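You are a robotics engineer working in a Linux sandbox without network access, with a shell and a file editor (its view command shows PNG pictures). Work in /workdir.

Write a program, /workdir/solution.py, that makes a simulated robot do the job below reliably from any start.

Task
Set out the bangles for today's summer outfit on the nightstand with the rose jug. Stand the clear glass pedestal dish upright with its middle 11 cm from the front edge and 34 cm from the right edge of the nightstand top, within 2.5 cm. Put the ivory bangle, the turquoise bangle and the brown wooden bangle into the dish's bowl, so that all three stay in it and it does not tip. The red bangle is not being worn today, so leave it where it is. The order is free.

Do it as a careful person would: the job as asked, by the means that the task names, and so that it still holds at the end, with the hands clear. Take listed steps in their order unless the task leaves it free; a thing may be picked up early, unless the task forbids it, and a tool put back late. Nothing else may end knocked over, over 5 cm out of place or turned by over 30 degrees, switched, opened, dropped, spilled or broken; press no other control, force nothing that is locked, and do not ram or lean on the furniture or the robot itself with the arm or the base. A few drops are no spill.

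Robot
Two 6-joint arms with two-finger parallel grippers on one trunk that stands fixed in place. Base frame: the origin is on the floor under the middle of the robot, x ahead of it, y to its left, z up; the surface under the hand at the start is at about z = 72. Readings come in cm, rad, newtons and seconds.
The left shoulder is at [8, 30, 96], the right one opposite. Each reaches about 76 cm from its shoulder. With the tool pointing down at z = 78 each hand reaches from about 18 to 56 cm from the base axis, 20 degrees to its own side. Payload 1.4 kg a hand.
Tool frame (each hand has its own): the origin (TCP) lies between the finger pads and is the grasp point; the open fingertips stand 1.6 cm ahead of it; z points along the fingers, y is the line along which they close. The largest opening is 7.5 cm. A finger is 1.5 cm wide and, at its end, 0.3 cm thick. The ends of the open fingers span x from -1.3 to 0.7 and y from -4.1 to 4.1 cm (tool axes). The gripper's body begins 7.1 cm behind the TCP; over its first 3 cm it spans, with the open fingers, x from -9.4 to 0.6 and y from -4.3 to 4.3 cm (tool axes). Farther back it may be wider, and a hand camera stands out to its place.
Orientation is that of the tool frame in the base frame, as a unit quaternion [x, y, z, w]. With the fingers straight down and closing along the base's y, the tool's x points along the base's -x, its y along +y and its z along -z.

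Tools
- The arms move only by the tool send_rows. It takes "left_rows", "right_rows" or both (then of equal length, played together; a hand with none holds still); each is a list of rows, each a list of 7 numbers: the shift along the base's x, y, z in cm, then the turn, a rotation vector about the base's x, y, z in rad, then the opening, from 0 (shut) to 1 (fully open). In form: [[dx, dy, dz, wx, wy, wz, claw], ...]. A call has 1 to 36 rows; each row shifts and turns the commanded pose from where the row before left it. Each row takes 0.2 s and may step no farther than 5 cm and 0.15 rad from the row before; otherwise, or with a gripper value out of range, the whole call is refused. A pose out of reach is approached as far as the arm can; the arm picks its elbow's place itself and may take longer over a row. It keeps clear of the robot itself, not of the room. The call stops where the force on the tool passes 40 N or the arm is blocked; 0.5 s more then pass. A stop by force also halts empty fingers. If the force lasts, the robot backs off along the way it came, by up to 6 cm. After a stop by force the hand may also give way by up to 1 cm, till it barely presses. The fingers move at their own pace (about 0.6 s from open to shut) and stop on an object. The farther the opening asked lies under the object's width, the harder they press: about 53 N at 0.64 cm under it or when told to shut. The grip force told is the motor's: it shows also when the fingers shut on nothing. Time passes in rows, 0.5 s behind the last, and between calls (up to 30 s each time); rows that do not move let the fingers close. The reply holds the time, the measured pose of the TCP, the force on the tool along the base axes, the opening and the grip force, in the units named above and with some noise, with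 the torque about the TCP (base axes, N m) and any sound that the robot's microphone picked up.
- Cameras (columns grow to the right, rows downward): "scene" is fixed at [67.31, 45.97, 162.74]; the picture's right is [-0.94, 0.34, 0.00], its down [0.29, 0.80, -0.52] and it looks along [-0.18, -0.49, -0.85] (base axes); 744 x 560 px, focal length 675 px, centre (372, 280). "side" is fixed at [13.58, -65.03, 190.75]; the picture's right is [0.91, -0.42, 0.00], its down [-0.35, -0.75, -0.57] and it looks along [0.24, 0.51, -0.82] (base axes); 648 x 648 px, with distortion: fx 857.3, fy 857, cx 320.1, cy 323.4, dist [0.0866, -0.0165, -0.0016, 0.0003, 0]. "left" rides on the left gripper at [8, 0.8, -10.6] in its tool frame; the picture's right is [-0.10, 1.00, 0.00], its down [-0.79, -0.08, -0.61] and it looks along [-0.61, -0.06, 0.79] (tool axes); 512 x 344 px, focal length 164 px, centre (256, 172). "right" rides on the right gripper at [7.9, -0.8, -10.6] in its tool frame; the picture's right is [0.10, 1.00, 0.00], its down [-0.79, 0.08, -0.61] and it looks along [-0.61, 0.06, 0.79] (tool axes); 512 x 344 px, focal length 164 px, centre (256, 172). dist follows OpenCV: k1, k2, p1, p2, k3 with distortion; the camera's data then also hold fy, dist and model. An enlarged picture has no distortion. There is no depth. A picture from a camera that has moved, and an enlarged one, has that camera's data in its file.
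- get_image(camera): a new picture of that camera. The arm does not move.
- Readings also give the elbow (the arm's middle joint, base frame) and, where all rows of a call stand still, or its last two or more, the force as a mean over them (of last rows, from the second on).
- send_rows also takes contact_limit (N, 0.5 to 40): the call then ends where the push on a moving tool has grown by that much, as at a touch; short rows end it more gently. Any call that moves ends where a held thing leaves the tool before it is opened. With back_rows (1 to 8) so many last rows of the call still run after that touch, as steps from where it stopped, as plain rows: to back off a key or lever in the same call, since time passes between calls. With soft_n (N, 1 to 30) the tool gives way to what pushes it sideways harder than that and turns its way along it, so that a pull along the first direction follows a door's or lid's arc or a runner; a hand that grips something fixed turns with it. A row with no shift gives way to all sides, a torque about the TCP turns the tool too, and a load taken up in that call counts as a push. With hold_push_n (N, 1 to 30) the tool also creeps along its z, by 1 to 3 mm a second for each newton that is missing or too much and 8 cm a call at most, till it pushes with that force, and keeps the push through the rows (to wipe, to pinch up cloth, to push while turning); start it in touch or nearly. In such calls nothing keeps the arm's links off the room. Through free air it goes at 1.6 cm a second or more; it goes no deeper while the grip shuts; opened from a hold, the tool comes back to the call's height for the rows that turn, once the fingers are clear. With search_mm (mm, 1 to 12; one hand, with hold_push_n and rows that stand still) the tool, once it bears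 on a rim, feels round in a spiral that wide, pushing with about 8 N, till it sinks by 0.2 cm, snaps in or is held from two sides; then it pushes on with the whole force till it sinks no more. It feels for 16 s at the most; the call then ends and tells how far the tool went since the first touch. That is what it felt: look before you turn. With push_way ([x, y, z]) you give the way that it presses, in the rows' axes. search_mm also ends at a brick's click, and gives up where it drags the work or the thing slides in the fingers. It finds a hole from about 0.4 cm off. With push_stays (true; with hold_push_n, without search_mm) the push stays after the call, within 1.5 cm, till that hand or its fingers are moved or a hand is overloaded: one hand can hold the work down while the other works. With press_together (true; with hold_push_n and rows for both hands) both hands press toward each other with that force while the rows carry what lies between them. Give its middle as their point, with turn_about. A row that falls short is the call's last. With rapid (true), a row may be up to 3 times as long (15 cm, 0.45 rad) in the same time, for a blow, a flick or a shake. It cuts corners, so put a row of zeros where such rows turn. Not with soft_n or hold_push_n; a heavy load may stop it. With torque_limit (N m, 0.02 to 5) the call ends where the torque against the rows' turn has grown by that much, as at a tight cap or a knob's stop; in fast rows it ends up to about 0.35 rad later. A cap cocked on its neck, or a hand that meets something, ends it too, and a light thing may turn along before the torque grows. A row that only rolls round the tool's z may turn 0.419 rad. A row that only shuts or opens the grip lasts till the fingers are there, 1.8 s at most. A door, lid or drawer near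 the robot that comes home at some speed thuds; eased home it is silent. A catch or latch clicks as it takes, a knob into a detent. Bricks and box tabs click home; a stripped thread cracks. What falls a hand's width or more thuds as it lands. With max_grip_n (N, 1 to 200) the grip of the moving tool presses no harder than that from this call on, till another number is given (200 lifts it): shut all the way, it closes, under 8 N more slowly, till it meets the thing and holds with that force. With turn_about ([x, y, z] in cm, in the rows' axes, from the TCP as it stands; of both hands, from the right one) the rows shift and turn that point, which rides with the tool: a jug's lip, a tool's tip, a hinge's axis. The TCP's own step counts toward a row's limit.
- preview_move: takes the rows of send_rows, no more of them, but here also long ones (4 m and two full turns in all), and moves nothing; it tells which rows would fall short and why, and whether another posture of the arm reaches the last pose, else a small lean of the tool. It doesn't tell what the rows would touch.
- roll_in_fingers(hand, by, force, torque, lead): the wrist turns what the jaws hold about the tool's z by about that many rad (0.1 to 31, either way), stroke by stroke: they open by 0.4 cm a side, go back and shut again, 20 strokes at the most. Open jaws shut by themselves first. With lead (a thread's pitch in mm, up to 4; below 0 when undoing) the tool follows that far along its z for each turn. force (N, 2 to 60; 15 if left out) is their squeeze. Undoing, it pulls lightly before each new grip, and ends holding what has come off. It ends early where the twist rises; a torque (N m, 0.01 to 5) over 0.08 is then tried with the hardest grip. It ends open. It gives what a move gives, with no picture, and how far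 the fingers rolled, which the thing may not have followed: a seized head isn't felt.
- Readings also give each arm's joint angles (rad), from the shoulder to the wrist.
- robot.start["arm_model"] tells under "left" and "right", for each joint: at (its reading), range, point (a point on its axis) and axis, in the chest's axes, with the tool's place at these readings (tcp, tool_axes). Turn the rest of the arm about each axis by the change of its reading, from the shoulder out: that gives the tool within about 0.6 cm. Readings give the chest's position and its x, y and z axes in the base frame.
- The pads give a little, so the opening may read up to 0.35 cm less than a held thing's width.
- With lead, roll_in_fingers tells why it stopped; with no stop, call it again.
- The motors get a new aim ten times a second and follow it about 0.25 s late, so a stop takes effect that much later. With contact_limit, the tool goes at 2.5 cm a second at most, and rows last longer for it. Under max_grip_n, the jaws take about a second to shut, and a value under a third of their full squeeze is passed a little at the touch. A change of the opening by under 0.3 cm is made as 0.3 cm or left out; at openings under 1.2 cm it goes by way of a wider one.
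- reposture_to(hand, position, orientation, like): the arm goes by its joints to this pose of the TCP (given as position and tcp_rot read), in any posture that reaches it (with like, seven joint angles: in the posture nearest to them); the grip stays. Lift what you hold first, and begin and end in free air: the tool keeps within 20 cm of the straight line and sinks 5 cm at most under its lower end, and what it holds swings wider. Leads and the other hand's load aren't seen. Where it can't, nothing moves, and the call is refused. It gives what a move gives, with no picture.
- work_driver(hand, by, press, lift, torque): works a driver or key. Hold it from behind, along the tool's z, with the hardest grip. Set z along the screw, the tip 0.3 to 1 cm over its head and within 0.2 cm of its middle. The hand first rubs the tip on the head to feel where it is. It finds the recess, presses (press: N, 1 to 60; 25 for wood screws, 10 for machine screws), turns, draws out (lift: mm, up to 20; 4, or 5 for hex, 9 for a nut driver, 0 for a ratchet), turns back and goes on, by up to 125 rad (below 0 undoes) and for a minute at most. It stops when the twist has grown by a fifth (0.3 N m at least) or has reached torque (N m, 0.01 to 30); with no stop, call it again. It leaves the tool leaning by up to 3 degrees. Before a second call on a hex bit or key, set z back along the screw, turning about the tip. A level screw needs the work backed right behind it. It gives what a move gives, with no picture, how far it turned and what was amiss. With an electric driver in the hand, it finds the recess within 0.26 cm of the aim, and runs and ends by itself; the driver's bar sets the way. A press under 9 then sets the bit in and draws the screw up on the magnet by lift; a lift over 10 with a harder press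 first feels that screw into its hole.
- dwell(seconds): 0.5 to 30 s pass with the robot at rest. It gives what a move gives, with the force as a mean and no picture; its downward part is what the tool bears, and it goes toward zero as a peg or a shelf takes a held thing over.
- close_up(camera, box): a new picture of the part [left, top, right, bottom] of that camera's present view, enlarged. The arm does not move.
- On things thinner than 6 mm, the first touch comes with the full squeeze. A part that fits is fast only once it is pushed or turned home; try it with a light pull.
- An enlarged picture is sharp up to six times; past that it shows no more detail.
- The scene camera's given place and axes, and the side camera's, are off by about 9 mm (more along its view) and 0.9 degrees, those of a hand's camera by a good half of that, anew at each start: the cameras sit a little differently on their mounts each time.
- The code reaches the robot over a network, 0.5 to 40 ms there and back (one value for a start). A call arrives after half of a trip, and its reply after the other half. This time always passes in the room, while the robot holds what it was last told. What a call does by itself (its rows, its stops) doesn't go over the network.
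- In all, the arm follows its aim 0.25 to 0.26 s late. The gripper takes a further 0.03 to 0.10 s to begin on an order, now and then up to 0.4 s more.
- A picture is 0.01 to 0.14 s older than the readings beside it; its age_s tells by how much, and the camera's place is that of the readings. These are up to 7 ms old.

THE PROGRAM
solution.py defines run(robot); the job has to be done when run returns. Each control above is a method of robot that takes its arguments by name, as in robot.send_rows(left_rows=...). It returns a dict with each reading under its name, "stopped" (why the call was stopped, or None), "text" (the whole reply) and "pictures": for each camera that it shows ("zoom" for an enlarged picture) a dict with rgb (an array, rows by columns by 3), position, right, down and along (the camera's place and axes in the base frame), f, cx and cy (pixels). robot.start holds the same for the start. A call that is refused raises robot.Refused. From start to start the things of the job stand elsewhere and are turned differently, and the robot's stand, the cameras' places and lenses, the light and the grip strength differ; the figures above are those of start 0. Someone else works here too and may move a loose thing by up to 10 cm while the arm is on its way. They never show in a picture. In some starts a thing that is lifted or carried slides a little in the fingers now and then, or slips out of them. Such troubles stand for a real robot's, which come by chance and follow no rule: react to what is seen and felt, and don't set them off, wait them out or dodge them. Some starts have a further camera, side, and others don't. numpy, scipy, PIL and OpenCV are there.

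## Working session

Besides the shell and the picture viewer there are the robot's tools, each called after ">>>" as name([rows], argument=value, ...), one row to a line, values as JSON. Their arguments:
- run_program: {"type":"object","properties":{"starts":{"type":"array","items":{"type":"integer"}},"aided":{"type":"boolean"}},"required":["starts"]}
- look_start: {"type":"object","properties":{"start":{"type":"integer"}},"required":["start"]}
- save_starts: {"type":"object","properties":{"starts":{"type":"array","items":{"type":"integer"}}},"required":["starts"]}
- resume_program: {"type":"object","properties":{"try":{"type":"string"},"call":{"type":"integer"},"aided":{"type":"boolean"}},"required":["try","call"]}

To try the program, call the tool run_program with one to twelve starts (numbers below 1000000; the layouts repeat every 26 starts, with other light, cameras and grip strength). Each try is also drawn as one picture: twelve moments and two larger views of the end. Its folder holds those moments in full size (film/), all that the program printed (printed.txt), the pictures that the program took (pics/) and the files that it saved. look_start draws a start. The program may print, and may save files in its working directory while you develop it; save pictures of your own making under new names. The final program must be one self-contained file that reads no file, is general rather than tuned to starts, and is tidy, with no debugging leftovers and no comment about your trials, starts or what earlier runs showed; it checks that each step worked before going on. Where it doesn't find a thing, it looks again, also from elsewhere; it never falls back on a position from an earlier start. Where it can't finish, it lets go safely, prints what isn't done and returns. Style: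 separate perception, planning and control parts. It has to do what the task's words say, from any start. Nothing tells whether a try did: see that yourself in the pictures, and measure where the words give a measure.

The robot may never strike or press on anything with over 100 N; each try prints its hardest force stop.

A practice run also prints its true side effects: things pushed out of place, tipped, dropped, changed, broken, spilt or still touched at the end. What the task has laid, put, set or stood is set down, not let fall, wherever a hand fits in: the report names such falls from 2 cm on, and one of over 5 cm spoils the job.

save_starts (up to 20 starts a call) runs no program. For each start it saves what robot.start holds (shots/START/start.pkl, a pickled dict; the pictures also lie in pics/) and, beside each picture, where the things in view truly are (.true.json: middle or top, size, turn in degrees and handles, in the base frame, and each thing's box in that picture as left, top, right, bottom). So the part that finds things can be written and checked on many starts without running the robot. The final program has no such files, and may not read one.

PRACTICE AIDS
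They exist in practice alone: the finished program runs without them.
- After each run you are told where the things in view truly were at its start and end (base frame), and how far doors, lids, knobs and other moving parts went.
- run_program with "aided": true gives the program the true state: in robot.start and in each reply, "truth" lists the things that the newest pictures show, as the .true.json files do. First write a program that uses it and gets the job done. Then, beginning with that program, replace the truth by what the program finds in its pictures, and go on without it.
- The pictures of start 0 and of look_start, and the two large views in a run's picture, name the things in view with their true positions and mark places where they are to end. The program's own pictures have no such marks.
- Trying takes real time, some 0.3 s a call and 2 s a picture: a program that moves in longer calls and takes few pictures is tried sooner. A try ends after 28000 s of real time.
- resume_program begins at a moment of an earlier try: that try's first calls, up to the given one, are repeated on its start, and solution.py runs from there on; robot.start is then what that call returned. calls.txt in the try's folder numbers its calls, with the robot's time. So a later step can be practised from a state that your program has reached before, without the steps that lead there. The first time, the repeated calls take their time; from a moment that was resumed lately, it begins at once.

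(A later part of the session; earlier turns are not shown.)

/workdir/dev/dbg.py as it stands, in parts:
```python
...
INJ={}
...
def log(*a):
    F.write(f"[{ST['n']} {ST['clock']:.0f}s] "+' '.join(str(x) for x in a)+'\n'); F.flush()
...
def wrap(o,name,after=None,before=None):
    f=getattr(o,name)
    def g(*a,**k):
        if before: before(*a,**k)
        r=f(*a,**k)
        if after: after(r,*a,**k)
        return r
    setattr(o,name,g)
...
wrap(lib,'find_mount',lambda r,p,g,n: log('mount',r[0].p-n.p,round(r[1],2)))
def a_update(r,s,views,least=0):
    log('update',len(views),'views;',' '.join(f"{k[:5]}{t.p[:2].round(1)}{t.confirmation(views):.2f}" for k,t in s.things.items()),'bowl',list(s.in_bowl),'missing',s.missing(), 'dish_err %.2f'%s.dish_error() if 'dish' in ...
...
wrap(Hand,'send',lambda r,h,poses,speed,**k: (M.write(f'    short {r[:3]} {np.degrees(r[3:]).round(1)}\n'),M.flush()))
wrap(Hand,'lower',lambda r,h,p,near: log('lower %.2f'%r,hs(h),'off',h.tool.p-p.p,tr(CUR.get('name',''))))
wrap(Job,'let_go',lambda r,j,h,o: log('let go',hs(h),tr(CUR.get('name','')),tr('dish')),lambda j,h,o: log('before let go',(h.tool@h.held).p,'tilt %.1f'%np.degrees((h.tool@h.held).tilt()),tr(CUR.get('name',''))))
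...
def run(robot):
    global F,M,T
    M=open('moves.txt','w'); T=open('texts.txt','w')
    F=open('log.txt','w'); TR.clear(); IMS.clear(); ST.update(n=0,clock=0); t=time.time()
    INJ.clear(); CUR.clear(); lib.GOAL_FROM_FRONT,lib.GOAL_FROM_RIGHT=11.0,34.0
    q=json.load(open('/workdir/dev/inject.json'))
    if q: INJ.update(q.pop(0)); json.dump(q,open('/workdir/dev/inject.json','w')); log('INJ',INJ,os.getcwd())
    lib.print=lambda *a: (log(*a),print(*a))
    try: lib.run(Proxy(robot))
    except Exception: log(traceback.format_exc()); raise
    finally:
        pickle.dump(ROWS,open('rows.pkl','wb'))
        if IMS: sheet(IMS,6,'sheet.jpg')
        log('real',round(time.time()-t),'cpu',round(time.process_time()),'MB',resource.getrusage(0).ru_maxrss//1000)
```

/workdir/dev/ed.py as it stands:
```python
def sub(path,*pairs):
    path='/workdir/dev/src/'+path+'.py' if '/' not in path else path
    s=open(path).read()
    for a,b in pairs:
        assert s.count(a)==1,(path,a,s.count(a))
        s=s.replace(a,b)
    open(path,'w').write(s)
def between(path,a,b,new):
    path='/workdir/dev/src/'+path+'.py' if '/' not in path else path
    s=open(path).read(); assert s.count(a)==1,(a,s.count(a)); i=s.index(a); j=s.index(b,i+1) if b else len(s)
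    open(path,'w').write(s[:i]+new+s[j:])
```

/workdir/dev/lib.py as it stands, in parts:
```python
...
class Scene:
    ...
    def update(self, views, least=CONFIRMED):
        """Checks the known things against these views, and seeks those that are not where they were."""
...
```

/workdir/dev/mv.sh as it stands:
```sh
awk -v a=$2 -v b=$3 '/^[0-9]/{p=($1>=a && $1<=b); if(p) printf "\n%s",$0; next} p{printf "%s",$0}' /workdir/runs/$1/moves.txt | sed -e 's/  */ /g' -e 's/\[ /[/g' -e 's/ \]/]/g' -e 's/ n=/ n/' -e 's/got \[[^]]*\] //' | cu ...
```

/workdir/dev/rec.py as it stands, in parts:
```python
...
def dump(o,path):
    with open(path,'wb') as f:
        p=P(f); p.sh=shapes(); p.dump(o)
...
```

>>> run_program(starts=[104,105,106,107], aided=true)

```text
start 104: the program crashed; ended at 59 s after 45 calls; force stops 0; side effects: none; picture: runs/021_start104/film.png
truly, at the start (base frame, cm): glass pedestal dish middle [68.0, -6.5, 78.4], turned -90.0 degrees; right nightstand top top [45.0, -0.5, 72.0], turned -90.0 degrees; ivory bangle middle [41.7, -14.8, 72.5], turned 10.0 degrees; glass compote top [68.0, -6.5, 80.9], turned -90.0 degrees; turquoise bangle middle [40.7, 9.2, 72.5], turned 176.0 degrees; wooden bangle middle [47.3, 27.8, 72.5], turned 30.0 degrees; red bangle middle [42.0, -28.0, 72.6], turned -90.0 degrees; dried petal ball middle [64.5, -25.5, 84.8], turned -90.0 degrees; right bedside lamp middle [62.8, 20.9, 89.4], turned -90.0 degrees; lace doily middle [60.5, -25.5, 72.0], its own corners [[55.0, -15.2, 72.1], [50.2, -31.0, 72.1], [70.8, -31.0, 72.1], [70.9, -20.0, 72.1]], 100% lying open; rose jug middle [65.1, -27.1, 79.0], turned -70.0 degrees; white octagonal photo frame middle [61.6, 3.4, 81.5], turned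 -93.0 degrees; right lamp switch middle [69.2, 16.4, 77.1], turned to 12.0 degrees (shut -12.0, open 12.0); right felt-lined drawer middle [53.3, -0.5, 64.1], slid to 0.0 (shut 0.0, open 27.0)
truly, at the end (base frame, cm): glass pedestal dish middle [68.0, -6.5, 78.4], turned -90.0 degrees; right nightstand top top [45.0, -0.5, 72.0], turned -90.0 degrees; ivory bangle middle [41.7, -14.8, 72.5], turned 10.0 degrees; glass compote top [68.0, -6.5, 80.9], turned -90.0 degrees; turquoise bangle middle [40.7, 9.2, 72.5], turned 176.0 degrees; wooden bangle middle [47.3, 27.8, 72.5], turned 30.0 degrees; right felt-lined drawer middle [53.3, -0.5, 64.1], slid to 0.0 (shut 0.0, open 27.0); white octagonal photo frame middle [61.6, 3.4, 81.5], turned -93.0 degrees; right pull-out tray middle [57.8, -0.5, 58.3], slid to 0.0 (shut 0.0, open 26.0); right bedside lamp middle [62.8, 20.9, 89.4], turned -90.0 degrees; red bangle middle [42.0, -28.0, 72.6], turned -90.0 degrees; right lamp switch middle [69.2, 16.4, 77.1], turned to 12.0 degrees (shut -12.0, open 12.0); dried petal ball middle [64.5, -25.5, 84.8], turned -90.0 degrees; upper right bedside drawer middle [53.6, -0.5, 40.7], slid to 0.0 (shut 0.0, open 30.0); lace doily middle [60.5, -25.5, 72.0], its own corners [[55.0, -15.2, 72.1], [50.2, -31.0, 72.1], [70.8, -31.0, 72.1], [70.9, -20.0, 72.1]], 100% lying open; rose jug middle [65.1, -27.1, 79.0], turned -70.0 degrees
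truly, parts that move: right lamp switch turns from -12 (shut) to 12 (open) degrees: 12 at the start, 12 to 12 on the way, 12 at the end; right felt-lined drawer slides from 0 (shut) to 270 (open) mm: 0 at the start, 0 to 0 on the way, 0 at the end; right pull-out tray slides from 0 (shut) to 260 (open) mm: 0 at the start, 0 to 0 on the way, 0 at the end; upper right bedside drawer slides from 0 (shut) to 300 (open) mm: 0 at the start, 0 to 0 on the way, 0 at the end
Traceback (most recent call last):
  File "/workdir/dev/dbg.py", line 106, in run
    try: lib.run(Proxy(robot))
         ~~~~~~~^^^^^^^^^^^^^^
  File "/workdir/dev/lib.py", line 1265, in run
    job.work()
    ~~~~~~~~^^
  File "/workdir/dev/lib.py", line 1257, in work
    self.attempt(action, name)
    ~~~~~~~~~~~~^^^^^^^^^^^^^^
  File "/workdir/dev/lib.py", line 1246, in attempt
    action(*arguments)
    ~~~~~~^^^^^^^^^^^^
  File "/workdir/dev/lib.py", line 1193, in clear_bangle
    grasp = self.take_bangle(name, place)
  File "/workdir/dev/lib.py", line 1186, in take_bangle
    if hand.lower(self.approach(grasp, name, (8, 4, 1.6)), 0.45) > 0.7:
       ~~~~~~~~~~^^^^^^^^^^^^^^^^^^^^^^^^^^^^^^^^^^^^^^^^^^^^^^^
  File "/workdir/dev/dbg.py", line 62, in g
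    if after: after(r,*a,**k)
              ~~~~~^^^^^^^^^^
TypeError: <lambda>() takes 3 positional arguments but 4 were given

start 105: the program crashed; ended at 88 s after 87 calls; force stops 0; side effects: glass compote is still touched; picture: runs/021_start105/film.png
truly, at the start (base frame, cm): glass pedestal dish middle [68.0, -11.5, 78.4], turned -90.0 degrees; right nightstand top top [45.0, -5.5, 72.0], turned -90.0 degrees; ivory bangle middle [43.0, -22.0, 72.5], turned -90.0 degrees; glass compote top [68.0, -11.5, 80.9], turned -90.0 degrees; turquoise bangle middle [41.8, 3.1, 72.5], turned 92.0 degrees; wooden bangle middle [44.2, 27.0, 72.5], turned 63.0 degrees; red bangle middle [42.0, -33.0, 72.6], turned -90.0 degrees; dried petal ball middle [64.5, -30.5, 84.8], turned -90.0 degrees; lace doily middle [60.5, -30.5, 72.0], its own corners [[55.0, -20.2, 72.1], [50.2, -36.0, 72.1], [70.8, -36.0, 72.1], [70.9, -25.0, 72.1]], 100% lying open; rose jug middle [65.1, -32.1, 79.0], turned -70.0 degrees; right bedside lamp middle [62.8, 15.9, 89.4], turned -90.0 degrees; white octagonal photo frame middle [61.6, -1.6, 81.5], turned -93.0 degrees; right lamp switch middle [69.2, 11.4, 77.1], turned to 12.0 degrees (shut -12.0, open 12.0); right felt-lined drawer middle [53.3, -5.5, 64.1], slid to 0.0 (shut 0.0, open 27.0); right pull-out tray middle [57.8, -5.5, 58.3], slid to 0.0 (shut 0.0, open 26.0)
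truly, at the end (base frame, cm): glass pedestal dish middle [47.4, -8.2, 78.5], turned -58.0 degrees; right nightstand top top [45.0, -5.5, 72.0], turned -90.0 degrees; ivory bangle middle [43.0, -22.0, 72.5], turned -90.0 degrees; glass compote top [47.3, -8.2, 81.0], turned -58.0 degrees; turquoise bangle middle [41.8, 3.1, 72.5], turned 92.0 degrees; wooden bangle middle [44.2, 27.0, 72.5], turned 63.0 degrees; white octagonal photo frame middle [61.6, -1.6, 81.5], turned -93.0 degrees; right felt-lined drawer middle [53.3, -5.5, 64.1], slid to 0.0 (shut 0.0, open 27.0); red bangle middle [42.0, -33.0, 72.6], turned -90.0 degrees; dried petal ball middle [64.5, -30.5, 84.8], turned -90.0 degrees; lace doily middle [60.5, -30.5, 72.0], its own corners [[55.0, -20.2, 72.1], [50.2, -36.0, 72.1], [70.8, -36.0, 72.1], [70.9, -25.0, 72.1]], 100% lying open; rose jug middle [65.1, -32.1, 79.0], turned -70.0 degrees; right pull-out tray middle [57.8, -5.5, 58.3], slid to 0.0 (shut 0.0, open 26.0); right bedside lamp middle [62.8, 15.9, 89.4], turned -90.0 degrees; right lamp switch middle [69.2, 11.4, 77.1], turned to 12.0 degrees (shut -12.0, open 12.0); upper right bedside drawer middle [53.6, -5.5, 40.7], slid to 0.0 (shut 0.0, open 30.0)
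truly, parts that move: right lamp switch turns from -12 (shut) to 12 (open) degrees: 12 at the start, 12 to 12 on the way, 12 at the end; right felt-lined drawer slides from 0 (shut) to 270 (open) mm: 0 at the start, 0 to 0 on the way, 0 at the end; right pull-out tray slides from 0 (shut) to 260 (open) mm: 0 at the start, 0 to 0 on the way, 0 at the end; upper right bedside drawer slides from 0 (shut) to 300 (open) mm: 0 at the start, 0 to 0 on the way, 0 at the end
Traceback (most recent call last):
  File "/workdir/dev/dbg.py", line 106, in run
    try: lib.run(Proxy(robot))
         ~~~~~~~^^^^^^^^^^^^^^
  File "/workdir/dev/lib.py", line 1265, in run
    job.work()
    ~~~~~~~~^^
  File "/workdir/dev/lib.py", line 1257, in work
    self.attempt(action, name)
    ~~~~~~~~~~~~^^^^^^^^^^^^^^
  File "/workdir/dev/lib.py", line 1246, in attempt
    action(*arguments)
    ~~~~~~^^^^^^^^^^^^
  File "/workdir/dev/lib.py", line 1180, in stand_dish
    self.set_down(hand, goal)
    ~~~~~~~~~~~~~^^^^^^^^^^^^
  File "/workdir/dev/lib.py", line 1127, in set_down
    hand.lower(pose, 0.9)
    ~~~~~~~~~~^^^^^^^^^^^
  File "/workdir/dev/dbg.py", line 62, in g
    if after: after(r,*a,**k)
              ~~~~~^^^^^^^^^^
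TypeError: <lambda>() takes 3 positional arguments but 4 were given

start 106: the program crashed; ended at 94 s after 85 calls; force stops 0; side effects: glass compote is still touched; picture: runs/021_start106/film.png
truly, at the start (base frame, cm): glass pedestal dish middle [68.0, -6.5, 78.4], turned -90.0 degrees; right nightstand top top [45.0, -0.5, 72.0], turned -90.0 degrees; ivory bangle middle [40.7, -16.9, 72.5], turned -110.0 degrees; glass compote top [68.0, -6.5, 80.9], turned -90.0 degrees; turquoise bangle middle [46.7, 8.7, 72.5], turned -53.0 degrees; wooden bangle middle [42.7, 21.6, 72.5], turned 89.0 degrees; red bangle middle [42.0, -28.0, 72.6], turned -90.0 degrees; dried petal ball middle [64.5, -25.5, 84.8], turned -90.0 degrees; right bedside lamp middle [62.8, 20.9, 89.4], turned -90.0 degrees; lace doily middle [60.5, -25.5, 72.0], its own corners [[55.0, -15.2, 72.1], [50.2, -31.0, 72.1], [70.8, -31.0, 72.1], [70.9, -20.0, 72.1]], 100% lying open; rose jug middle [65.1, -27.1, 79.0], turned -70.0 degrees; white octagonal photo frame middle [61.6, 3.4, 81.5], turned -93.0 degrees; right lamp switch middle [69.2, 16.4, 77.1], turned to 12.0 degrees (shut -12.0, open 12.0); right felt-lined drawer middle [53.3, -0.5, 64.1], slid to 0.0 (shut 0.0, open 27.0)
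truly, at the end (base frame, cm): glass pedestal dish middle [47.3, -3.0, 78.5], turned -59.0 degrees; right nightstand top top [45.0, -0.5, 72.0], turned -90.0 degrees; ivory bangle middle [40.7, -16.9, 72.5], turned -110.0 degrees; glass compote top [47.2, -3.0, 81.0], turned -59.0 degrees; turquoise bangle middle [46.7, 8.7, 72.5], turned -53.0 degrees; wooden bangle middle [42.7, 21.6, 72.5], turned 89.0 degrees; white octagonal photo frame middle [61.6, 3.4, 81.5], turned -93.0 degrees; right felt-lined drawer middle [53.3, -0.5, 64.1], slid to 0.0 (shut 0.0, open 27.0); red bangle middle [42.0, -28.0, 72.6], turned -90.0 degrees; dried petal ball middle [64.5, -25.5, 84.8], turned -90.0 degrees; lace doily middle [60.5, -25.5, 72.0], its own corners [[55.0, -15.2, 72.1], [50.2, -31.0, 72.1], [70.8, -31.0, 72.1], [70.9, -20.0, 72.1]], 100% lying open; rose jug middle [65.1, -27.1, 79.0], turned -70.0 degrees; right pull-out tray middle [57.8, -0.5, 58.3], slid to 0.0 (shut 0.0, open 26.0); right bedside lamp middle [62.8, 20.9, 89.4], turned -90.0 degrees; right lamp switch middle [69.2, 16.4, 77.1], turned to 12.0 degrees (shut -12.0, open 12.0); upper right bedside drawer middle [53.6, -0.5, 40.7], slid to 0.0 (shut 0.0, open 30.0)
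truly, parts that move: right lamp switch turns from -12 (shut) to 12 (open) degrees: 12 at the start, 12 to 12 on the way, 12 at the end; right felt-lined drawer slides from 0 (shut) to 270 (open) mm: 0 at the start, 0 to 0 on the way, 0 at the end; right pull-out tray slides from 0 (shut) to 260 (open) mm: 0 at the start, 0 to 0 on the way, 0 at the end; upper right bedside drawer slides from 0 (shut) to 300 (open) mm: 0 at the start, 0 to 0 on the way, 0 at the end
Traceback (most recent call last):
  File "/workdir/dev/dbg.py", line 106, in run
    try: lib.run(Proxy(robot))
         ~~~~~~~^^^^^^^^^^^^^^
  File "/workdir/dev/lib.py", line 1265, in run
    job.work()
    ~~~~~~~~^^
  File "/workdir/dev/lib.py", line 1257, in work
    self.attempt(action, name)
    ~~~~~~~~~~~~^^^^^^^^^^^^^^
  File "/workdir/dev/lib.py", line 1246, in attempt
    action(*arguments)
    ~~~~~~^^^^^^^^^^^^
  File "/workdir/dev/lib.py", line 1180, in stand_dish
    self.set_down(hand, goal)
    ~~~~~~~~~~~~~^^^^^^^^^^^^
  File "/workdir/dev/lib.py", line 1127, in set_down
    hand.lower(pose, 0.9)
    ~~~~~~~~~~^^^^^^^^^^^
  File "/workdir/dev/dbg.py", line 62, in g
    if after: after(r,*a,**k)
              ~~~~~^^^^^^^^^^
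TypeError: <lambda>() takes 3 positional arguments but 4 were given

start 107: the program crashed; ended at 173 s after 180 calls; force stops 0; side effects: glass compote is still touched; picture: runs/021_start107/film.png
truly, at the start (base frame, cm): glass pedestal dish middle [68.0, -6.5, 78.4], turned -90.0 degrees; right nightstand top top [45.0, -0.5, 72.0], turned -90.0 degrees; ivory bangle middle [42.7, -15.8, 72.5], turned -48.0 degrees; glass compote top [68.0, -6.5, 80.9], turned -90.0 degrees; turquoise bangle middle [39.3, 9.5, 72.5], turned 91.0 degrees; wooden bangle middle [42.5, 19.4, 72.5], turned -96.0 degrees; red bangle middle [42.0, -28.0, 72.6], turned -90.0 degrees; dried petal ball middle [64.5, -25.5, 84.8], turned -90.0 degrees; right bedside lamp middle [62.8, 20.9, 89.4], turned -90.0 degrees; lace doily middle [60.5, -25.5, 72.0], its own corners [[55.0, -15.2, 72.1], [50.2, -31.0, 72.1], [70.8, -31.0, 72.1], [70.9, -20.0, 72.1]], 100% lying open; rose jug middle [65.1, -27.1, 79.0], turned -70.0 degrees; white octagonal photo frame middle [61.6, 3.4, 81.5], turned -93.0 degrees; right lamp switch middle [69.2, 16.4, 77.1], turned to 12.0 degrees (shut -12.0, open 12.0); right felt-lined drawer middle [53.3, -0.5, 64.1], slid to 0.0 (shut 0.0, open 27.0)
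truly, at the end (base frame, cm): glass pedestal dish middle [47.2, -3.2, 78.5], turned -103.0 degrees; right nightstand top top [45.0, -0.5, 72.0], turned -90.0 degrees; ivory bangle middle [42.7, -15.8, 72.5], turned -48.0 degrees; glass compote top [47.1, -3.3, 81.0], turned -103.0 degrees; turquoise bangle middle [39.3, 9.5, 72.5], turned 91.0 degrees; wooden bangle middle [42.5, 19.4, 72.5], turned -96.0 degrees; white octagonal photo frame middle [61.6, 3.4, 81.5], turned -93.0 degrees; right felt-lined drawer middle [53.3, -0.5, 64.1], slid to 0.0 (shut 0.0, open 27.0); red bangle middle [42.0, -28.0, 72.6], turned -90.0 degrees; dried petal ball middle [64.5, -25.5, 84.8], turned -90.0 degrees; lace doily middle [60.5, -25.5, 72.0], its own corners [[55.0, -15.2, 72.1], [50.2, -31.0, 72.1], [70.8, -31.0, 72.1], [70.9, -20.0, 72.1]], 100% lying open; rose jug middle [65.1, -27.1, 79.0], turned -70.0 degrees; right pull-out tray middle [57.8, -0.5, 58.3], slid to 0.0 (shut 0.0, open 26.0); right bedside lamp middle [62.8, 20.9, 89.4], turned -90.0 degrees; right lamp switch middle [69.2, 16.4, 77.1], turned to 12.0 degrees (shut -12.0, open 12.0); upper right bedside drawer middle [53.6, -0.5, 40.7], slid to 0.0 (shut 0.0, open 30.0)
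truly, parts that move: right lamp switch turns from -12 (shut) to 12 (open) degrees: 12 at the start, 12 to 12 on the way, 12 at the end; right felt-lined drawer slides from 0 (shut) to 270 (open) mm: 0 at the start, 0 to 0 on the way, 0 at the end; right pull-out tray slides from 0 (shut) to 260 (open) mm: 0 at the start, 0 to 0 on the way, 0 at the end; upper right bedside drawer slides from 0 (shut) to 300 (open) mm: 0 at the start, 0 to 0 on the way, 0 at the end
Trouble: the held thing has left the tool
Trouble: the held thing has left the tool
Traceback (most recent call last):
  File "/workdir/dev/dbg.py", line 106, in run
    try: lib.run(Proxy(robot))
         ~~~~~~~^^^^^^^^^^^^^^
  File "/workdir/dev/lib.py", line 1265, in run
    job.work()
    ~~~~~~~~^^
  File "/workdir/dev/lib.py", line 1257, in work
    self.attempt(action, name)
    ~~~~~~~~~~~~^^^^^^^^^^^^^^
  File "/workdir/dev/lib.py", line 1246, in attempt
    action(*arguments)
    ~~~~~~^^^^^^^^^^^^
  File "/workdir/dev/lib.py", line 1180, in stand_dish
    self.set_down(hand, goal)
    ~~~~~~~~~~~~~^^^^^^^^^^^^
  File "/workdir/dev/lib.py", line 1127, in set_down
    hand.lower(pose, 0.9)
    ~~~~~~~~~~^^^^^^^^^^^
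  File "/workdir/dev/dbg.py", line 62, in g
    if after: after(r,*a,**k)
              ~~~~~^^^^^^^^^^
TypeError: <lambda>() takes 3 positional arguments but 4 were given
```

```bash
cd /workdir/dev && python - <<'E'
from ed import *
sub('/workdir/dev/dbg.py',("wrap(Hand,'lower',lambda r,h,p:","wrap(Hand,'lower',lambda r,h,p,near:"),
("def a_update(r,s,views):","def a_update(r,s,views,least=0):"))
E
grep -h INJ ../runs/021_start10*/log.txt | cut -c1-200; cat inject.json; grep -v "way\|locate" ../runs/021_start107/log.txt | cut -c1-190 | sed -n 14,60p
```

```text
[0 0s] INJ {'goal': [0, 0, 6], 'drop': {'ivory bangle': 1.0}} /workdir/runs/021_start104
[25 22s] INJECT goal 0 6
[0 0s] INJ {'drop': {'ivory bangle': 0.3, 'turquoise bangle': 0.7, 'wooden bangle': 1.0}} /workdir/runs/021_start105
[0 0s] INJ {'goal': [3, -1, -3]} /workdir/runs/021_start106
[0 0s] INJ {'dishdrop': [2, 3], 'loosen': {'ivory bangle': 2, 'turquoise bangle': 1, 'wooden bangle': 3}} /workdir/runs/021_start107
[58 67s] INJECT dishdrop
[113 119s] INJECT dishdrop
[][55 65s] held 0.41 [ 9.04 -1.93  8.57] d [ 0.01  0.02 -0.05] lean 0.3 TRUE [65.9, -7.6, 79.2] 3
[58 67s] held 0.38 [ 9.07 -1.94  8.57] d [ 0.02 -0.   -0.01] lean 0.5 TRUE [64.7, -9.7, 78.9] 6
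[58 67s] INJECT dishdrop
[59 70s] STOP the held thing has left the tool
[59 70s] Trouble: the held thing has left the tool
[59 70s] before let go [ 62.56 -11.14  75.75] tilt 3.8 TRUE [62.9, -10.8, 78.4] 0
[61 72s] let go tool [ 59.69 -15.65  87.21] err [ 0.1  -0.95 -0.06] [ 4.1  1.5 -1.4] gap 3.59 TRUE [62.9, -10.8, 78.4] 0 TRUE [62.9, -10.8, 78.4] 0
[72 84s] update 4 views; ivory[ 42.3 -15.8]0.92 red b[ 41.5 -28. ]0.83 turqu[39.   9.6]0.88 woode[42.3 19.5]0.73 night[ 35.4 -37.4]0.61 photo[56.7  3.6]0.64 jug[ 64.1 -25.6]0.52 lamp[62.5 20
[72 84s] PLAN dish dish right 0.8 0.6 -1.0 1.9
[78 95s] track dish True [ 62.35 -11.14  71.92] 0.64 cam [-0.01 -0.37 -0.18] [-0.4  0.9  0.5] TRUE [62.9, -10.8, 78.4] 0
[81 97s] track dish True [ 62.45 -10.93  71.92] 0.63 cam [ 0.17 -0.09 -0.18] [0.3 0.1 0.3] TRUE [62.9, -10.8, 78.4] 0
[84 98s] track dish True [ 62.46 -10.93  71.93] 0.63 cam [-0.03 -0.07 -0.08] [ 0.2 -0.  -0.1] TRUE [62.9, -10.8, 78.4] 0
[87 99s] track dish True [ 62.42 -10.95  71.93] 0.64 cam [-0.03 -0.02  0.01] [ 0.  -0.1 -0.1] TRUE [62.9, -10.8, 78.4] 0
[90 101s] track dish True [ 62.39 -10.99  71.93] 0.64 cam [-0.08 -0.03 -0.01] [-0.1 -0.  -0.1] TRUE [62.9, -10.8, 78.4] 0
[93 102s] track dish True [ 62.44 -11.02  71.94] 0.64 cam [ 0.01  0.16 -0.01] [ 0.1 -0.1  0.4] TRUE [62.9, -10.8, 78.4] 0
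[99 110s] held 0.66 [ 7.1   2.06 10.99] d [ 0.28 -0.51 -0.05] lean 1.9 TRUE [63.1, -11.2, 79.8] 2
[99 110s] pinched tool [58.05 -9.45 85.74] err [-0.51 -0.41 -0.64] [ 1.5  2.1 -1.6] gap 0.44 TRUE [63.1, -11.2, 79.8] 2
[104 114s] held 0.59 [ 7.09  2.08 10.98] d [-0.01  0.02 -0.  ] lean 0.2 TRUE [59.2, -12.0, 79.8] 0
[107 116s] held 0.56 [ 7.1   2.08 10.98] d [ 0.    0.01 -0.  ] lean 0.1 TRUE [54.9, -12.9, 79.4] 0
[110 118s] held 0.59 [ 7.1   2.08 10.98] d [0.01 0.   0.  ] lean 0.3 TRUE [54.1, -12.0, 79.8] 1
[113 119s] held 0.62 [ 7.1   2.08 10.97] d [-0.   -0.   -0.01] lean 0.4 TRUE [53.2, -10.8, 79.8] 1
[113 119s] INJECT dishdrop
[114 122s] STOP the held thing has left the tool
[114 122s] Trouble: the held thing has left the tool
[114 122s] before let go [51.8  -7.58 74.78] tilt 2.8 TRUE [52.0, -8.2, 78.4] 0
[116 124s] let go tool [46.44 -6.83 86.87] err [-0.4  -0.5  -0.61] [ 0.6  2.9 -1.9] gap 3.59 TRUE [52.0, -8.2, 78.4] 0 TRUE [52.0, -8.2, 78.4] 0
[127 136s] update 4 views; ivory[ 42.3 -15.8]0.93 red b[ 41.5 -28. ]0.80 turqu[39.   9.6]0.89 woode[42.2 19.5]0.72 night[ 35.4 -37.4]0.61 photo[56.7  3.6]0.60 jug[ 64.1 -25.6]0.50 lamp[62.5 
[127 136s] PLAN dish dish right 1.0 0.6 1.0 0.8
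[133 145s] track dish True [51.59 -8.21 71.95] 0.61 cam [-0.03 -0.22 -0.13] [0.2 0.3 0.6] TRUE [52.0, -8.2, 78.4] 0
[136 147s] track dish True [51.56 -8.24 71.95] 0.60 cam [ 0.05 -0.21 -0.01] [ 0.1  0.  -0.3] TRUE [52.0, -8.2, 78.4] 0
[139 148s] track dish True [51.55 -8.24 71.94] 0.57 cam [ 0.02 -0.02 -0.03] [-0.1  0.   0.1] TRUE [52.0, -8.2, 78.4] 0
[142 149s] track dish True [51.57 -8.26 71.94] 0.59 cam [-0.04 -0.09 -0.09] [ 0.1 -0.2  0.1] TRUE [52.0, -8.2, 78.4] 0
[145 150s] track dish True [51.57 -8.26 71.92] 0.56 cam [ 0.02 -0.03 -0.06] [ 0.  -0.   0.1] TRUE [52.0, -8.2, 78.4] 0
[148 152s] track dish True [51.62 -8.25 71.91] 0.51 cam [ 0.04 -0.04  0.02] [-0.   0.1 -0. ] TRUE [52.0, -8.2, 78.4] 0
[153 158s] held 0.60 [ 7.01 -2.24 10.98] d [ 0.05  0.18 -0.1 ] lean 0.3 TRUE [51.7, -8.1, 79.6] 1
[153 158s] pinched tool [ 50.43 -13.11  85.51] err [-0.27 -0.47 -0.39] [ 1.5  1.5 -2. ] gap 0.3 TRUE [51.7, -8.1, 79.6] 1
[156 160s] held 0.60 [ 7.02 -2.22 10.92] d [ 0.01  0.02 -0.05] lean 0.2 TRUE [50.4, -7.6, 79.6] 1
[159 161s] held 0.61 [ 7.03 -2.22 10.91] d [ 0.   -0.   -0.01] lean 0.3 TRUE [49.6, -6.9, 79.9] 1
[162 163s] held 0.61 [ 7.03 -2.22 10.91] d [-0.  0. -0.] lean 0.1 TRUE [49.1, -5.9, 79.9] 2
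[167 166s] held 0.56 [ 7.02 -2.22 10.91] d [-0.  0.  0.] lean 0.1 TRUE [48.3, -5.1, 79.7] 1
[170 168s] held 0.61 [ 7.02 -2.22 10.91] d [-0.01 -0.    0.  ] lean 0.1 TRUE [47.7, -4.3, 79.6] 2
[173 169s] held 0.59 [ 7.02 -2.22 10.92] d [0.   0.   0.01] lean 0.1 TRUE [47.0, -3.4, 79.4] 2
[178 173s] Traceback (most recent call last):
  File "/workdir/dev/dbg.py", line 106, in run
    try: lib.run(Proxy(robot))
         ~~~~~~~^^^^^^^^^^^^^^
  File "/workdir/dev/lib.py", line 1265, in run
```

```bash
cd /workdir && grep -v "way" runs/021_start107/log.txt | cut -c1-170 | sed -n 4,28p; dev/mv.sh 021_start107 44 62
```

```text
[25 22s] update 9 views; ivory[ 42.2 -15.8]0.91 red b[ 41.5 -28. ]0.90 turqu[38.9  9.5]0.90 woode[42.2 19.4]0.86 night[ 35.4 -37.4]0.69 photo[56.7  3.6]0.71 jug[ 64.1 -25
[25 22s] PLAN dish dish right 0.8 0.85 1.0 5.5
[30 49s]   locate tool [ 56.66 -11.24  89.39] err [-0.29 -0.45 -0.5 ] [ 1.6  0.7 -1.7] gap 3.55
[31 49s] track dish True [67.68 -6.62 71.98] 0.49 cam [ 0.15 -0.51 -0.54] [ 0.4 -0.9  0.7] TRUE [68.0, -6.5, 78.4] 0
[33 50s]   locate tool [ 59.66 -10.64  87.38] err [-0.28 -0.23 -0.49] [ 1.7  0.6 -1.4] gap 3.55
[34 50s] track dish True [67.6  -6.69 71.99] 0.52 cam [-0.2  -0.13 -0.08] [-0.1 -0.3  0.9] TRUE [68.0, -6.5, 78.4] 0
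[36 52s]   locate tool [ 60.87 -10.76  86.38] err [-0.4  -0.29 -0.47] [ 1.4  0.4 -0.7] gap 3.55
[37 52s] track dish True [67.42 -6.92 71.99] 0.49 cam [-0.17 -0.33 -0.14] [-0.3 -0.5  0.7] TRUE [68.0, -6.5, 78.4] 0
[39 53s]   locate tool [ 62.04 -11.02  85.74] err [-0.49 -0.57 -0.58] [1.1 0.1 0. ] gap 3.55
[40 53s] track dish True [67.34 -6.89 71.99] 0.48 cam [-0.07 -0.18  0.04] [-0.   0.3  0.5] TRUE [68.0, -6.5, 78.4] 0
[42 54s]   locate tool [ 63.1  -10.76  84.91] err [-0.53 -0.55 -0.5 ] [1.1 0.1 0.1] gap 3.55
[43 54s] track dish True [67.29 -6.96 71.99] 0.46 cam [-0.   -0.09  0.03] [ 0.1 -0.1  0. ] TRUE [68.0, -6.5, 78.4] 0
[45 56s]   locate tool [ 64.43 -10.8   84.04] err [-0.42 -0.7  -0.52] [1.8 0.8 0.2] gap 3.55
[46 56s] track dish True [67.48 -7.09 71.99] 0.50 cam [0.19 0.02 0.12] [ 0.3  0.3 -0.6] TRUE [68.0, -6.5, 78.4] 0
[52 63s] held 0.44 [ 9.03 -1.95  8.63] d [ 0.23  0.73 -0.68] lean 2.9 TRUE [67.7, -6.0, 79.6] 3
[52 63s] pinched tool [ 64.66 -10.85  85.42] err [-0.4  -0.77 -0.49] [ 1.7  0.3 -0.2] gap 0.37 TRUE [67.7, -6.0, 79.6] 3
[54 65s]   locate tool [ 63.22 -12.6   85.4 ] err [-0.15 -0.98 -0.22] [ 3.6  1.3 -0.6] gap 0.37
[55 65s] held 0.41 [ 9.04 -1.93  8.57] d [ 0.01  0.02 -0.05] lean 0.3 TRUE [65.9, -7.6, 79.2] 3
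[57 67s]   locate tool [ 62.34 -14.61  85.34] err [ 0.1  -0.95 -0.06] [ 4.1  1.5 -1.4] gap 0.37
[58 67s] held 0.38 [ 9.07 -1.94  8.57] d [ 0.02 -0.   -0.01] lean 0.5 TRUE [64.7, -9.7, 78.9] 6
[58 67s] INJECT dishdrop
[59 70s] STOP the held thing has left the tool
[59 70s] Trouble: the held thing has left the tool
[59 70s] before let go [ 62.56 -11.14  75.75] tilt 3.8 TRUE [62.9, -10.8, 78.4] 0
[61 72s] let go tool [ 59.69 -15.65  87.21] err [ 0.1  -0.95 -0.06] [ 4.1  1.5 -1.4] gap 3.59 TRUE [62.9, -10.8, 78.4] 0 TRUE [62.9, -10.8, 78.4] 0

44 n3 cmd [1.14 0.14 -0.94] [-0.3 0.2 0.8] at [64.85 -10.1 84.56] F [-6.3 -2.7 1.5] gap 3.55 ([68.0, -6.5, 78.4], 0) short [-0.01 -0.12 -0.07] [-0.2 -0.1 -0.]
47 n1 cmd [0. 0. 0.] [0. 0. 0.] at [65.03 -10.07 84.7] F [0.6 0.5 1.7] gap 0.37 ([67.7, -5.9, 78.6], 3) short [-0.18 -0.03 -0.14] [0.1 0.1 -0.1]
48 n1 cmd [0. 0. 0.] [0. 0. 0.] at [65.03 -10.07 84.7] F [0.1 0.6 1.2] gap 0.37 ([67.7, -5.9, 78.6], 3) short [0. 0. 0.] [0. 0. 0.]
49 n4 cmd [0.2 0.07 2.67] [0.4 -1.1 0.] at [64.68 -10.21 84.87] F [4.5 2.4 -3.5] gap 0.37 ([67.2, -6.1, 78.5], 2) short [0.35 0.14 1.23] [0.6 -1.3 -0.2]
50 n4 cmd [0.42 -0.01 1.26] [0.7 -1.4 -1.] at [64.45 -10.44 84.94] F [3.7 2.9 -2.8] gap 0.37 ([66.9, -6.4, 78.5], 0) short [0.58 0.37 1.16] [1.1 -2.1 0.3]
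51 n4 cmd [0.81 0.65 1.48] [1.8 -2.9 0.8] at [65.06 -10.08 85.91] F [0.1 0.2 -3.8] gap 0.37 ([67.7, -6.0, 79.6], 3) short [-0.03 0.01 0.19] [-0. -0.1 -0.]
53 n5 cmd [-1.93 -1.86 -1.04] [-3.4 -0.4 2.4] at [63.37 -11.62 85.62] F [5.8 2.5 -3.8] gap 0.37 ([65.9, -7.6, 79.2], 3) short [0.27 -0.12 -0.01] [-0.3 -0.5 -0.2]
56 n4 cmd [-1.14 -2.09 -0.31] [-2.3 -1.7 2.3] at [62.24 -13.66 85.4] F [4.9 2.1 -2.6] gap 0.37 ([64.7, -9.7, 78.9], 6) short [-0.01 -0.05 -0.09] [-0.3 0.2 -0.]
59 n8 cmd [-4.72 -1.71 -0.22] [-0.5 0.4 2.9] at [59.59 -14.68 87.26] F [2.8 0.7 -1.6] gap 0.0 ([62.9, -10.8, 78.4], 0)
60 n1 cmd [0. 0. 0.] [0. 0. 0.] at [59.59 -14.7 87.27] F [1.7 0.8 -2.] gap 3.59 ([62.9, -10.8, 78.4], 0) short [0. 0.02 -0.01] [0.1 0. 0.2]
61 n1 cmd [0. 0. 0.] [0. 0. 0.] at [59.59 -14.7 87.27] F [2.6 1.6 -1.7] gap 3.59 ([62.9, -10.8, 78.4], 0) short [0. 0. 0.] [0. 0. 0.]
62 n9 cmd [-5.49 -0.4 2.64] [-0.1 0.9 -0.3] at [54.43 -15.11 90.36] F [3.8 0.5 -2.1] gap 3.59 ([62.9, -10.8, 78.4], 0) short [-0.02 -0.15 -0.12] [-0.1 0.1 -0.3]
```

```bash
cd /workdir/dev && python - <<'E'
from ed import *
sub('/workdir/dev/dbg.py',("    if q: INJ.update(q.pop(0)); json.dump(q,open('/workdir/dev/inject.json','w')); log('INJ',INJ,os.getcwd())\n","    INJ.update(q.get(os.getcwd().split('start')[-1],{}))\n    if INJ: log('INJ',INJ)\n"))
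E
python -c "import lib, dbg"; cat > inject.json <<'E'
{"105":{"drop":{"ivory bangle":0.3,"turquoise bangle":0.7,"wooden bangle":1.0}},
 "106":{"goal":[3,-1,-3]},
 "107":{"loosen":{"ivory bangle":2,"turquoise bangle":1,"wooden bangle":3}},
 "104":{"goal":[0,0,6],"drop":{"ivory bangle":1.0}}}
E
cat > /workdir/dev/brief.sh <<'E'
# condensed log
grep -h "INJ\|Trouble\|PLAN\|bowl \(ivory\|turq\|wood\)\|update\|Not done\|Done\|Error\|before let" /workdir/runs/$1/log.txt | sed -e 's/red b\[[^]]*\][0-9.]*//; s/night\[[^]]*\][0-9.]*//; s/photo\[[^]]*\][0-9.]*//; s/jug\[[^]]*\][0-9.]*//; s/lamp\[[^]]*\][0-9.]*//; s/ bangle//g; s/  */ /g; s/array//' | cut -c1-200
E
chmod +x /workdir/dev/brief.sh
```

```text
(no output)
```

>>> run_program(starts=[104,105,106,107], aided=true)

```text
start 104: the program ran to its end; ended at 430 s after 420 calls; force stops 0; side effects: none; picture: runs/022_start104/film.png
truly, at the start (base frame, cm): glass pedestal dish middle [68.0, -6.5, 78.4], turned -90.0 degrees; right nightstand top top [45.0, -0.5, 72.0], turned -90.0 degrees; ivory bangle middle [41.7, -14.8, 72.5], turned 10.0 degrees; glass compote top [68.0, -6.5, 80.9], turned -90.0 degrees; turquoise bangle middle [40.7, 9.2, 72.5], turned 176.0 degrees; wooden bangle middle [47.3, 27.8, 72.5], turned 30.0 degrees; red bangle middle [42.0, -28.0, 72.6], turned -90.0 degrees; dried petal ball middle [64.5, -25.5, 84.8], turned -90.0 degrees; right bedside lamp middle [62.8, 20.9, 89.4], turned -90.0 degrees; lace doily middle [60.5, -25.5, 72.0], its own corners [[55.0, -15.2, 72.1], [50.2, -31.0, 72.1], [70.8, -31.0, 72.1], [70.9, -20.0, 72.1]], 100% lying open; rose jug middle [65.1, -27.1, 79.0], turned -70.0 degrees; white octagonal photo frame middle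 [61.6, 3.4, 81.5], turned -93.0 degrees; right lamp switch middle [69.2, 16.4, 77.1], turned to 12.0 degrees (shut -12.0, open 12.0); right felt-lined drawer middle [53.3, -0.5, 64.1], slid to 0.0 (shut 0.0, open 27.0)
truly, at the end (base frame, cm): glass pedestal dish middle [47.6, 3.2, 78.4], turned -54.0 degrees; right nightstand top top [45.0, -0.5, 72.0], turned -90.0 degrees; ivory bangle middle [47.8, 3.2, 84.0], turned 37.0 degrees; glass compote top [47.6, 3.2, 80.9], turned -54.0 degrees; turquoise bangle middle [47.7, 3.4, 85.1], turned 154.0 degrees; wooden bangle middle [47.5, 3.3, 83.1], turned -22.0 degrees; red bangle middle [42.0, -28.0, 72.6], turned -90.0 degrees; dried petal ball middle [64.5, -25.5, 84.8], turned -90.0 degrees; right bedside lamp middle [62.8, 20.7, 89.4], turned -87.0 degrees; white octagonal photo frame middle [61.6, 3.4, 81.5], turned -93.0 degrees; rose jug middle [65.1, -27.1, 79.0], turned -70.0 degrees; lace doily middle [60.5, -25.5, 72.0], its own corners [[55.0, -15.2, 72.1], [50.2, -31.0, 72.1], [70.8, -31.0, 72.1], [70.9, -20.0, 72.1]], 100% lying open; right lamp switch middle [69.4, 16.5, 77.1], turned to 12.0 degrees (shut -12.0, open 12.0)
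truly, parts that move: right lamp switch turns from -12 (shut) to 12 (open) degrees: 12 at the start, 12 to 12 on the way, 12 at the end; right felt-lined drawer slides from 0 (shut) to 270 (open) mm: 0 at the start, 0 to 0 on the way, 0 at the end; right pull-out tray slides from 0 (shut) to 260 (open) mm: 0 at the start, 0 to 0 on the way, 0 at the end; upper right bedside drawer slides from 0 (shut) to 300 (open) mm: 0 at the start, 0 to 0 on the way, 0 at the end
Trouble: what the fingers hold is not seen
Trouble: the held thing has left the tool
Done.

start 105: the program ran to its end; ended at 411 s after 412 calls; force stops 0; side effects: none; picture: runs/022_start105/film.png
truly, at the start (base frame, cm): glass pedestal dish middle [68.0, -11.5, 78.4], turned -90.0 degrees; right nightstand top top [45.0, -5.5, 72.0], turned -90.0 degrees; ivory bangle middle [43.0, -22.0, 72.5], turned -90.0 degrees; glass compote top [68.0, -11.5, 80.9], turned -90.0 degrees; turquoise bangle middle [41.8, 3.1, 72.5], turned 92.0 degrees; wooden bangle middle [44.2, 27.0, 72.5], turned 63.0 degrees; red bangle middle [42.0, -33.0, 72.6], turned -90.0 degrees; dried petal ball middle [64.5, -30.5, 84.8], turned -90.0 degrees; lace doily middle [60.5, -30.5, 72.0], its own corners [[55.0, -20.2, 72.1], [50.2, -36.0, 72.1], [70.8, -36.0, 72.1], [70.9, -25.0, 72.1]], 100% lying open; rose jug middle [65.1, -32.1, 79.0], turned -70.0 degrees; right bedside lamp middle [62.8, 15.9, 89.4], turned -90.0 degrees; white octagonal photo frame middle [61.6, -1.6, 81.5], turned -93.0 degrees; right lamp switch middle [69.2, 11.4, 77.1], turned to 12.0 degrees (shut -12.0, open 12.0); right felt-lined drawer middle [53.3, -5.5, 64.1], slid to 0.0 (shut 0.0, open 27.0);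 right pull-out tray middle [57.8, -5.5, 58.3], slid to 0.0 (shut 0.0, open 26.0)
truly, at the end (base frame, cm): glass pedestal dish middle [47.5, -8.2, 78.4], turned -59.0 degrees; right nightstand top top [45.0, -5.5, 72.0], turned -90.0 degrees; ivory bangle middle [47.4, -8.2, 83.1], turned -131.0 degrees; glass compote top [47.5, -8.2, 80.9], turned -59.0 degrees; turquoise bangle middle [47.8, -8.3, 84.1], turned 43.0 degrees; wooden bangle middle [47.3, -8.3, 85.1], turned 26.0 degrees; red bangle middle [42.0, -33.0, 72.6], turned -90.0 degrees; dried petal ball middle [64.5, -30.5, 84.8], turned -90.0 degrees; right bedside lamp middle [62.8, 15.9, 89.4], turned -90.0 degrees; white octagonal photo frame middle [61.6, -1.6, 81.5], turned -93.0 degrees; rose jug middle [65.1, -32.1, 79.0], turned -70.0 degrees; lace doily middle [60.5, -30.5, 72.0], its own corners [[55.0, -20.2, 72.1], [50.2, -36.0, 72.1], [70.8, -36.0, 72.1], [70.9, -25.0, 72.1]], 100% lying open; right lamp switch middle [69.2, 11.4, 77.1], turned to 12.0 degrees (shut -12.0, open 12.0); right felt-lined drawer middle [53.3, -5.5, 64.1], slid to 0.0 (shut 0.0, open 27.0)
truly, parts that move: right lamp switch turns from -12 (shut) to 12 (open) degrees: 12 at the start, 12 to 12 on the way, 12 at the end; right felt-lined drawer slides from 0 (shut) to 270 (open) mm: 0 at the start, 0 to 0 on the way, 0 at the end; right pull-out tray slides from 0 (shut) to 260 (open) mm: 0 at the start, 0 to 0 on the way, 0 at the end; upper right bedside drawer slides from 0 (shut) to 300 (open) mm: 0 at the start, 0 to 0 on the way, 0 at the end
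Trouble: the held thing has left the tool
Trouble: the held thing has left the tool
Trouble: the held thing has left the tool
Done.

start 106: the program ran to its end; ended at 310 s after 325 calls; force stops 0; side effects: none; picture: runs/022_start106/film.png
truly, at the start (base frame, cm): glass pedestal dish middle [68.0, -6.5, 78.4], turned -90.0 degrees; right nightstand top top [45.0, -0.5, 72.0], turned -90.0 degrees; ivory bangle middle [40.7, -16.9, 72.5], turned -110.0 degrees; glass compote top [68.0, -6.5, 80.9], turned -90.0 degrees; turquoise bangle middle [46.7, 8.7, 72.5], turned -53.0 degrees; wooden bangle middle [42.7, 21.6, 72.5], turned 89.0 degrees; red bangle middle [42.0, -28.0, 72.6], turned -90.0 degrees; dried petal ball middle [64.5, -25.5, 84.8], turned -90.0 degrees; right bedside lamp middle [62.8, 20.9, 89.4], turned -90.0 degrees; lace doily middle [60.5, -25.5, 72.0], its own corners [[55.0, -15.2, 72.1], [50.2, -31.0, 72.1], [70.8, -31.0, 72.1], [70.9, -20.0, 72.1]], 100% lying open; rose jug middle [65.1, -27.1, 79.0], turned -70.0 degrees; white octagonal photo frame middle [61.6, 3.4, 81.5], turned -93.0 degrees; right lamp switch middle [69.2, 16.4, 77.1], turned to 12.0 degrees (shut -12.0, open 12.0); right felt-lined drawer middle [53.3, -0.5, 64.1], slid to 0.0 (shut 0.0, open 27.0)
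truly, at the end (base frame, cm): glass pedestal dish middle [45.8, -6.6, 78.4], turned -68.0 degrees; right nightstand top top [45.0, -0.5, 72.0], turned -90.0 degrees; ivory bangle middle [46.0, -6.8, 83.1], turned -115.0 degrees; glass compote top [45.8, -6.6, 80.9], turned -68.0 degrees; turquoise bangle middle [46.2, -6.7, 84.1], turned -56.0 degrees; wooden bangle middle [46.3, -5.9, 85.0], turned 68.0 degrees; red bangle middle [42.0, -28.0, 72.6], turned -90.0 degrees; right bedside lamp middle [62.8, 20.9, 89.4], turned -90.0 degrees; dried petal ball middle [64.5, -25.5, 84.8], turned -90.0 degrees; white octagonal photo frame middle [61.6, 3.4, 81.5], turned -93.0 degrees; rose jug middle [65.1, -27.1, 79.0], turned -70.0 degrees; lace doily middle [60.5, -25.5, 72.0], its own corners [[55.0, -15.2, 72.1], [50.2, -31.0, 72.1], [70.8, -31.0, 72.1], [70.9, -20.0, 72.1]], 100% lying open; right lamp switch middle [69.2, 16.4, 77.1], turned to 12.0 degrees (shut -12.0, open 12.0)
truly, parts that move: right lamp switch turns from -12 (shut) to 12 (open) degrees: 12 at the start, 12 to 12 on the way, 12 at the end; right felt-lined drawer slides from 0 (shut) to 270 (open) mm: 0 at the start, 0 to 0 on the way, 0 at the end; right pull-out tray slides from 0 (shut) to 260 (open) mm: 0 at the start, 0 to 0 on the way, 0 at the end; upper right bedside drawer slides from 0 (shut) to 300 (open) mm: 0 at the start, 0 to 0 on the way, 0 at the end
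Done.

start 107: the program ran to its end; ended at 258 s after 269 calls; force stops 0; side effects: none; picture: runs/022_start107/film.png
truly, at the start (base frame, cm): glass pedestal dish middle [68.0, -6.5, 78.4], turned -90.0 degrees; right nightstand top top [45.0, -0.5, 72.0], turned -90.0 degrees; ivory bangle middle [42.7, -15.8, 72.5], turned -48.0 degrees; glass compote top [68.0, -6.5, 80.9], turned -90.0 degrees; turquoise bangle middle [39.3, 9.5, 72.5], turned 91.0 degrees; wooden bangle middle [42.5, 19.4, 72.5], turned -96.0 degrees; red bangle middle [42.0, -28.0, 72.6], turned -90.0 degrees; dried petal ball middle [64.5, -25.5, 84.8], turned -90.0 degrees; right bedside lamp middle [62.8, 20.9, 89.4], turned -90.0 degrees; lace doily middle [60.5, -25.5, 72.0], its own corners [[55.0, -15.2, 72.1], [50.2, -31.0, 72.1], [70.8, -31.0, 72.1], [70.9, -20.0, 72.1]], 100% lying open; rose jug middle [65.1, -27.1, 79.0], turned -70.0 degrees; white octagonal photo frame middle [61.6, 3.4, 81.5], turned -93.0 degrees; right lamp switch middle [69.2, 16.4, 77.1], turned to 12.0 degrees (shut -12.0, open 12.0); right felt-lined drawer middle [53.3, -0.5, 64.1], slid to 0.0 (shut 0.0, open 27.0)
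truly, at the end (base frame, cm): glass pedestal dish middle [47.4, -3.2, 78.4], turned -70.0 degrees; right nightstand top top [45.0, -0.5, 72.0], turned -90.0 degrees; ivory bangle middle [47.4, -3.0, 83.1], turned -62.0 degrees; glass compote top [47.4, -3.2, 80.9], turned -70.0 degrees; turquoise bangle middle [47.2, -3.0, 84.1], turned 81.0 degrees; wooden bangle middle [47.2, -3.3, 85.1], turned -118.0 degrees; red bangle middle [42.0, -28.0, 72.6], turned -90.0 degrees; dried petal ball middle [64.5, -25.5, 84.8], turned -90.0 degrees; right bedside lamp middle [62.8, 20.9, 89.4], turned -90.0 degrees; white octagonal photo frame middle [61.6, 3.4, 81.5], turned -93.0 degrees; rose jug middle [65.1, -27.1, 79.0], turned -70.0 degrees; lace doily middle [60.5, -25.5, 72.0], its own corners [[55.0, -15.2, 72.1], [50.2, -31.0, 72.1], [70.8, -31.0, 72.1], [70.9, -20.0, 72.1]], 100% lying open; right lamp switch middle [69.2, 16.4, 77.1], turned to 12.0 degrees (shut -12.0, open 12.0)
truly, parts that move: right lamp switch turns from -12 (shut) to 12 (open) degrees: 12 at the start, 12 to 12 on the way, 12 at the end; right felt-lined drawer slides from 0 (shut) to 270 (open) mm: 0 at the start, 0 to 0 on the way, 0 at the end; right pull-out tray slides from 0 (shut) to 260 (open) mm: 0 at the start, 0 to 0 on the way, 0 at the end; upper right bedside drawer slides from 0 (shut) to 300 (open) mm: 0 at the start, 0 to 0 on the way, 0 at the end
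Done.
```

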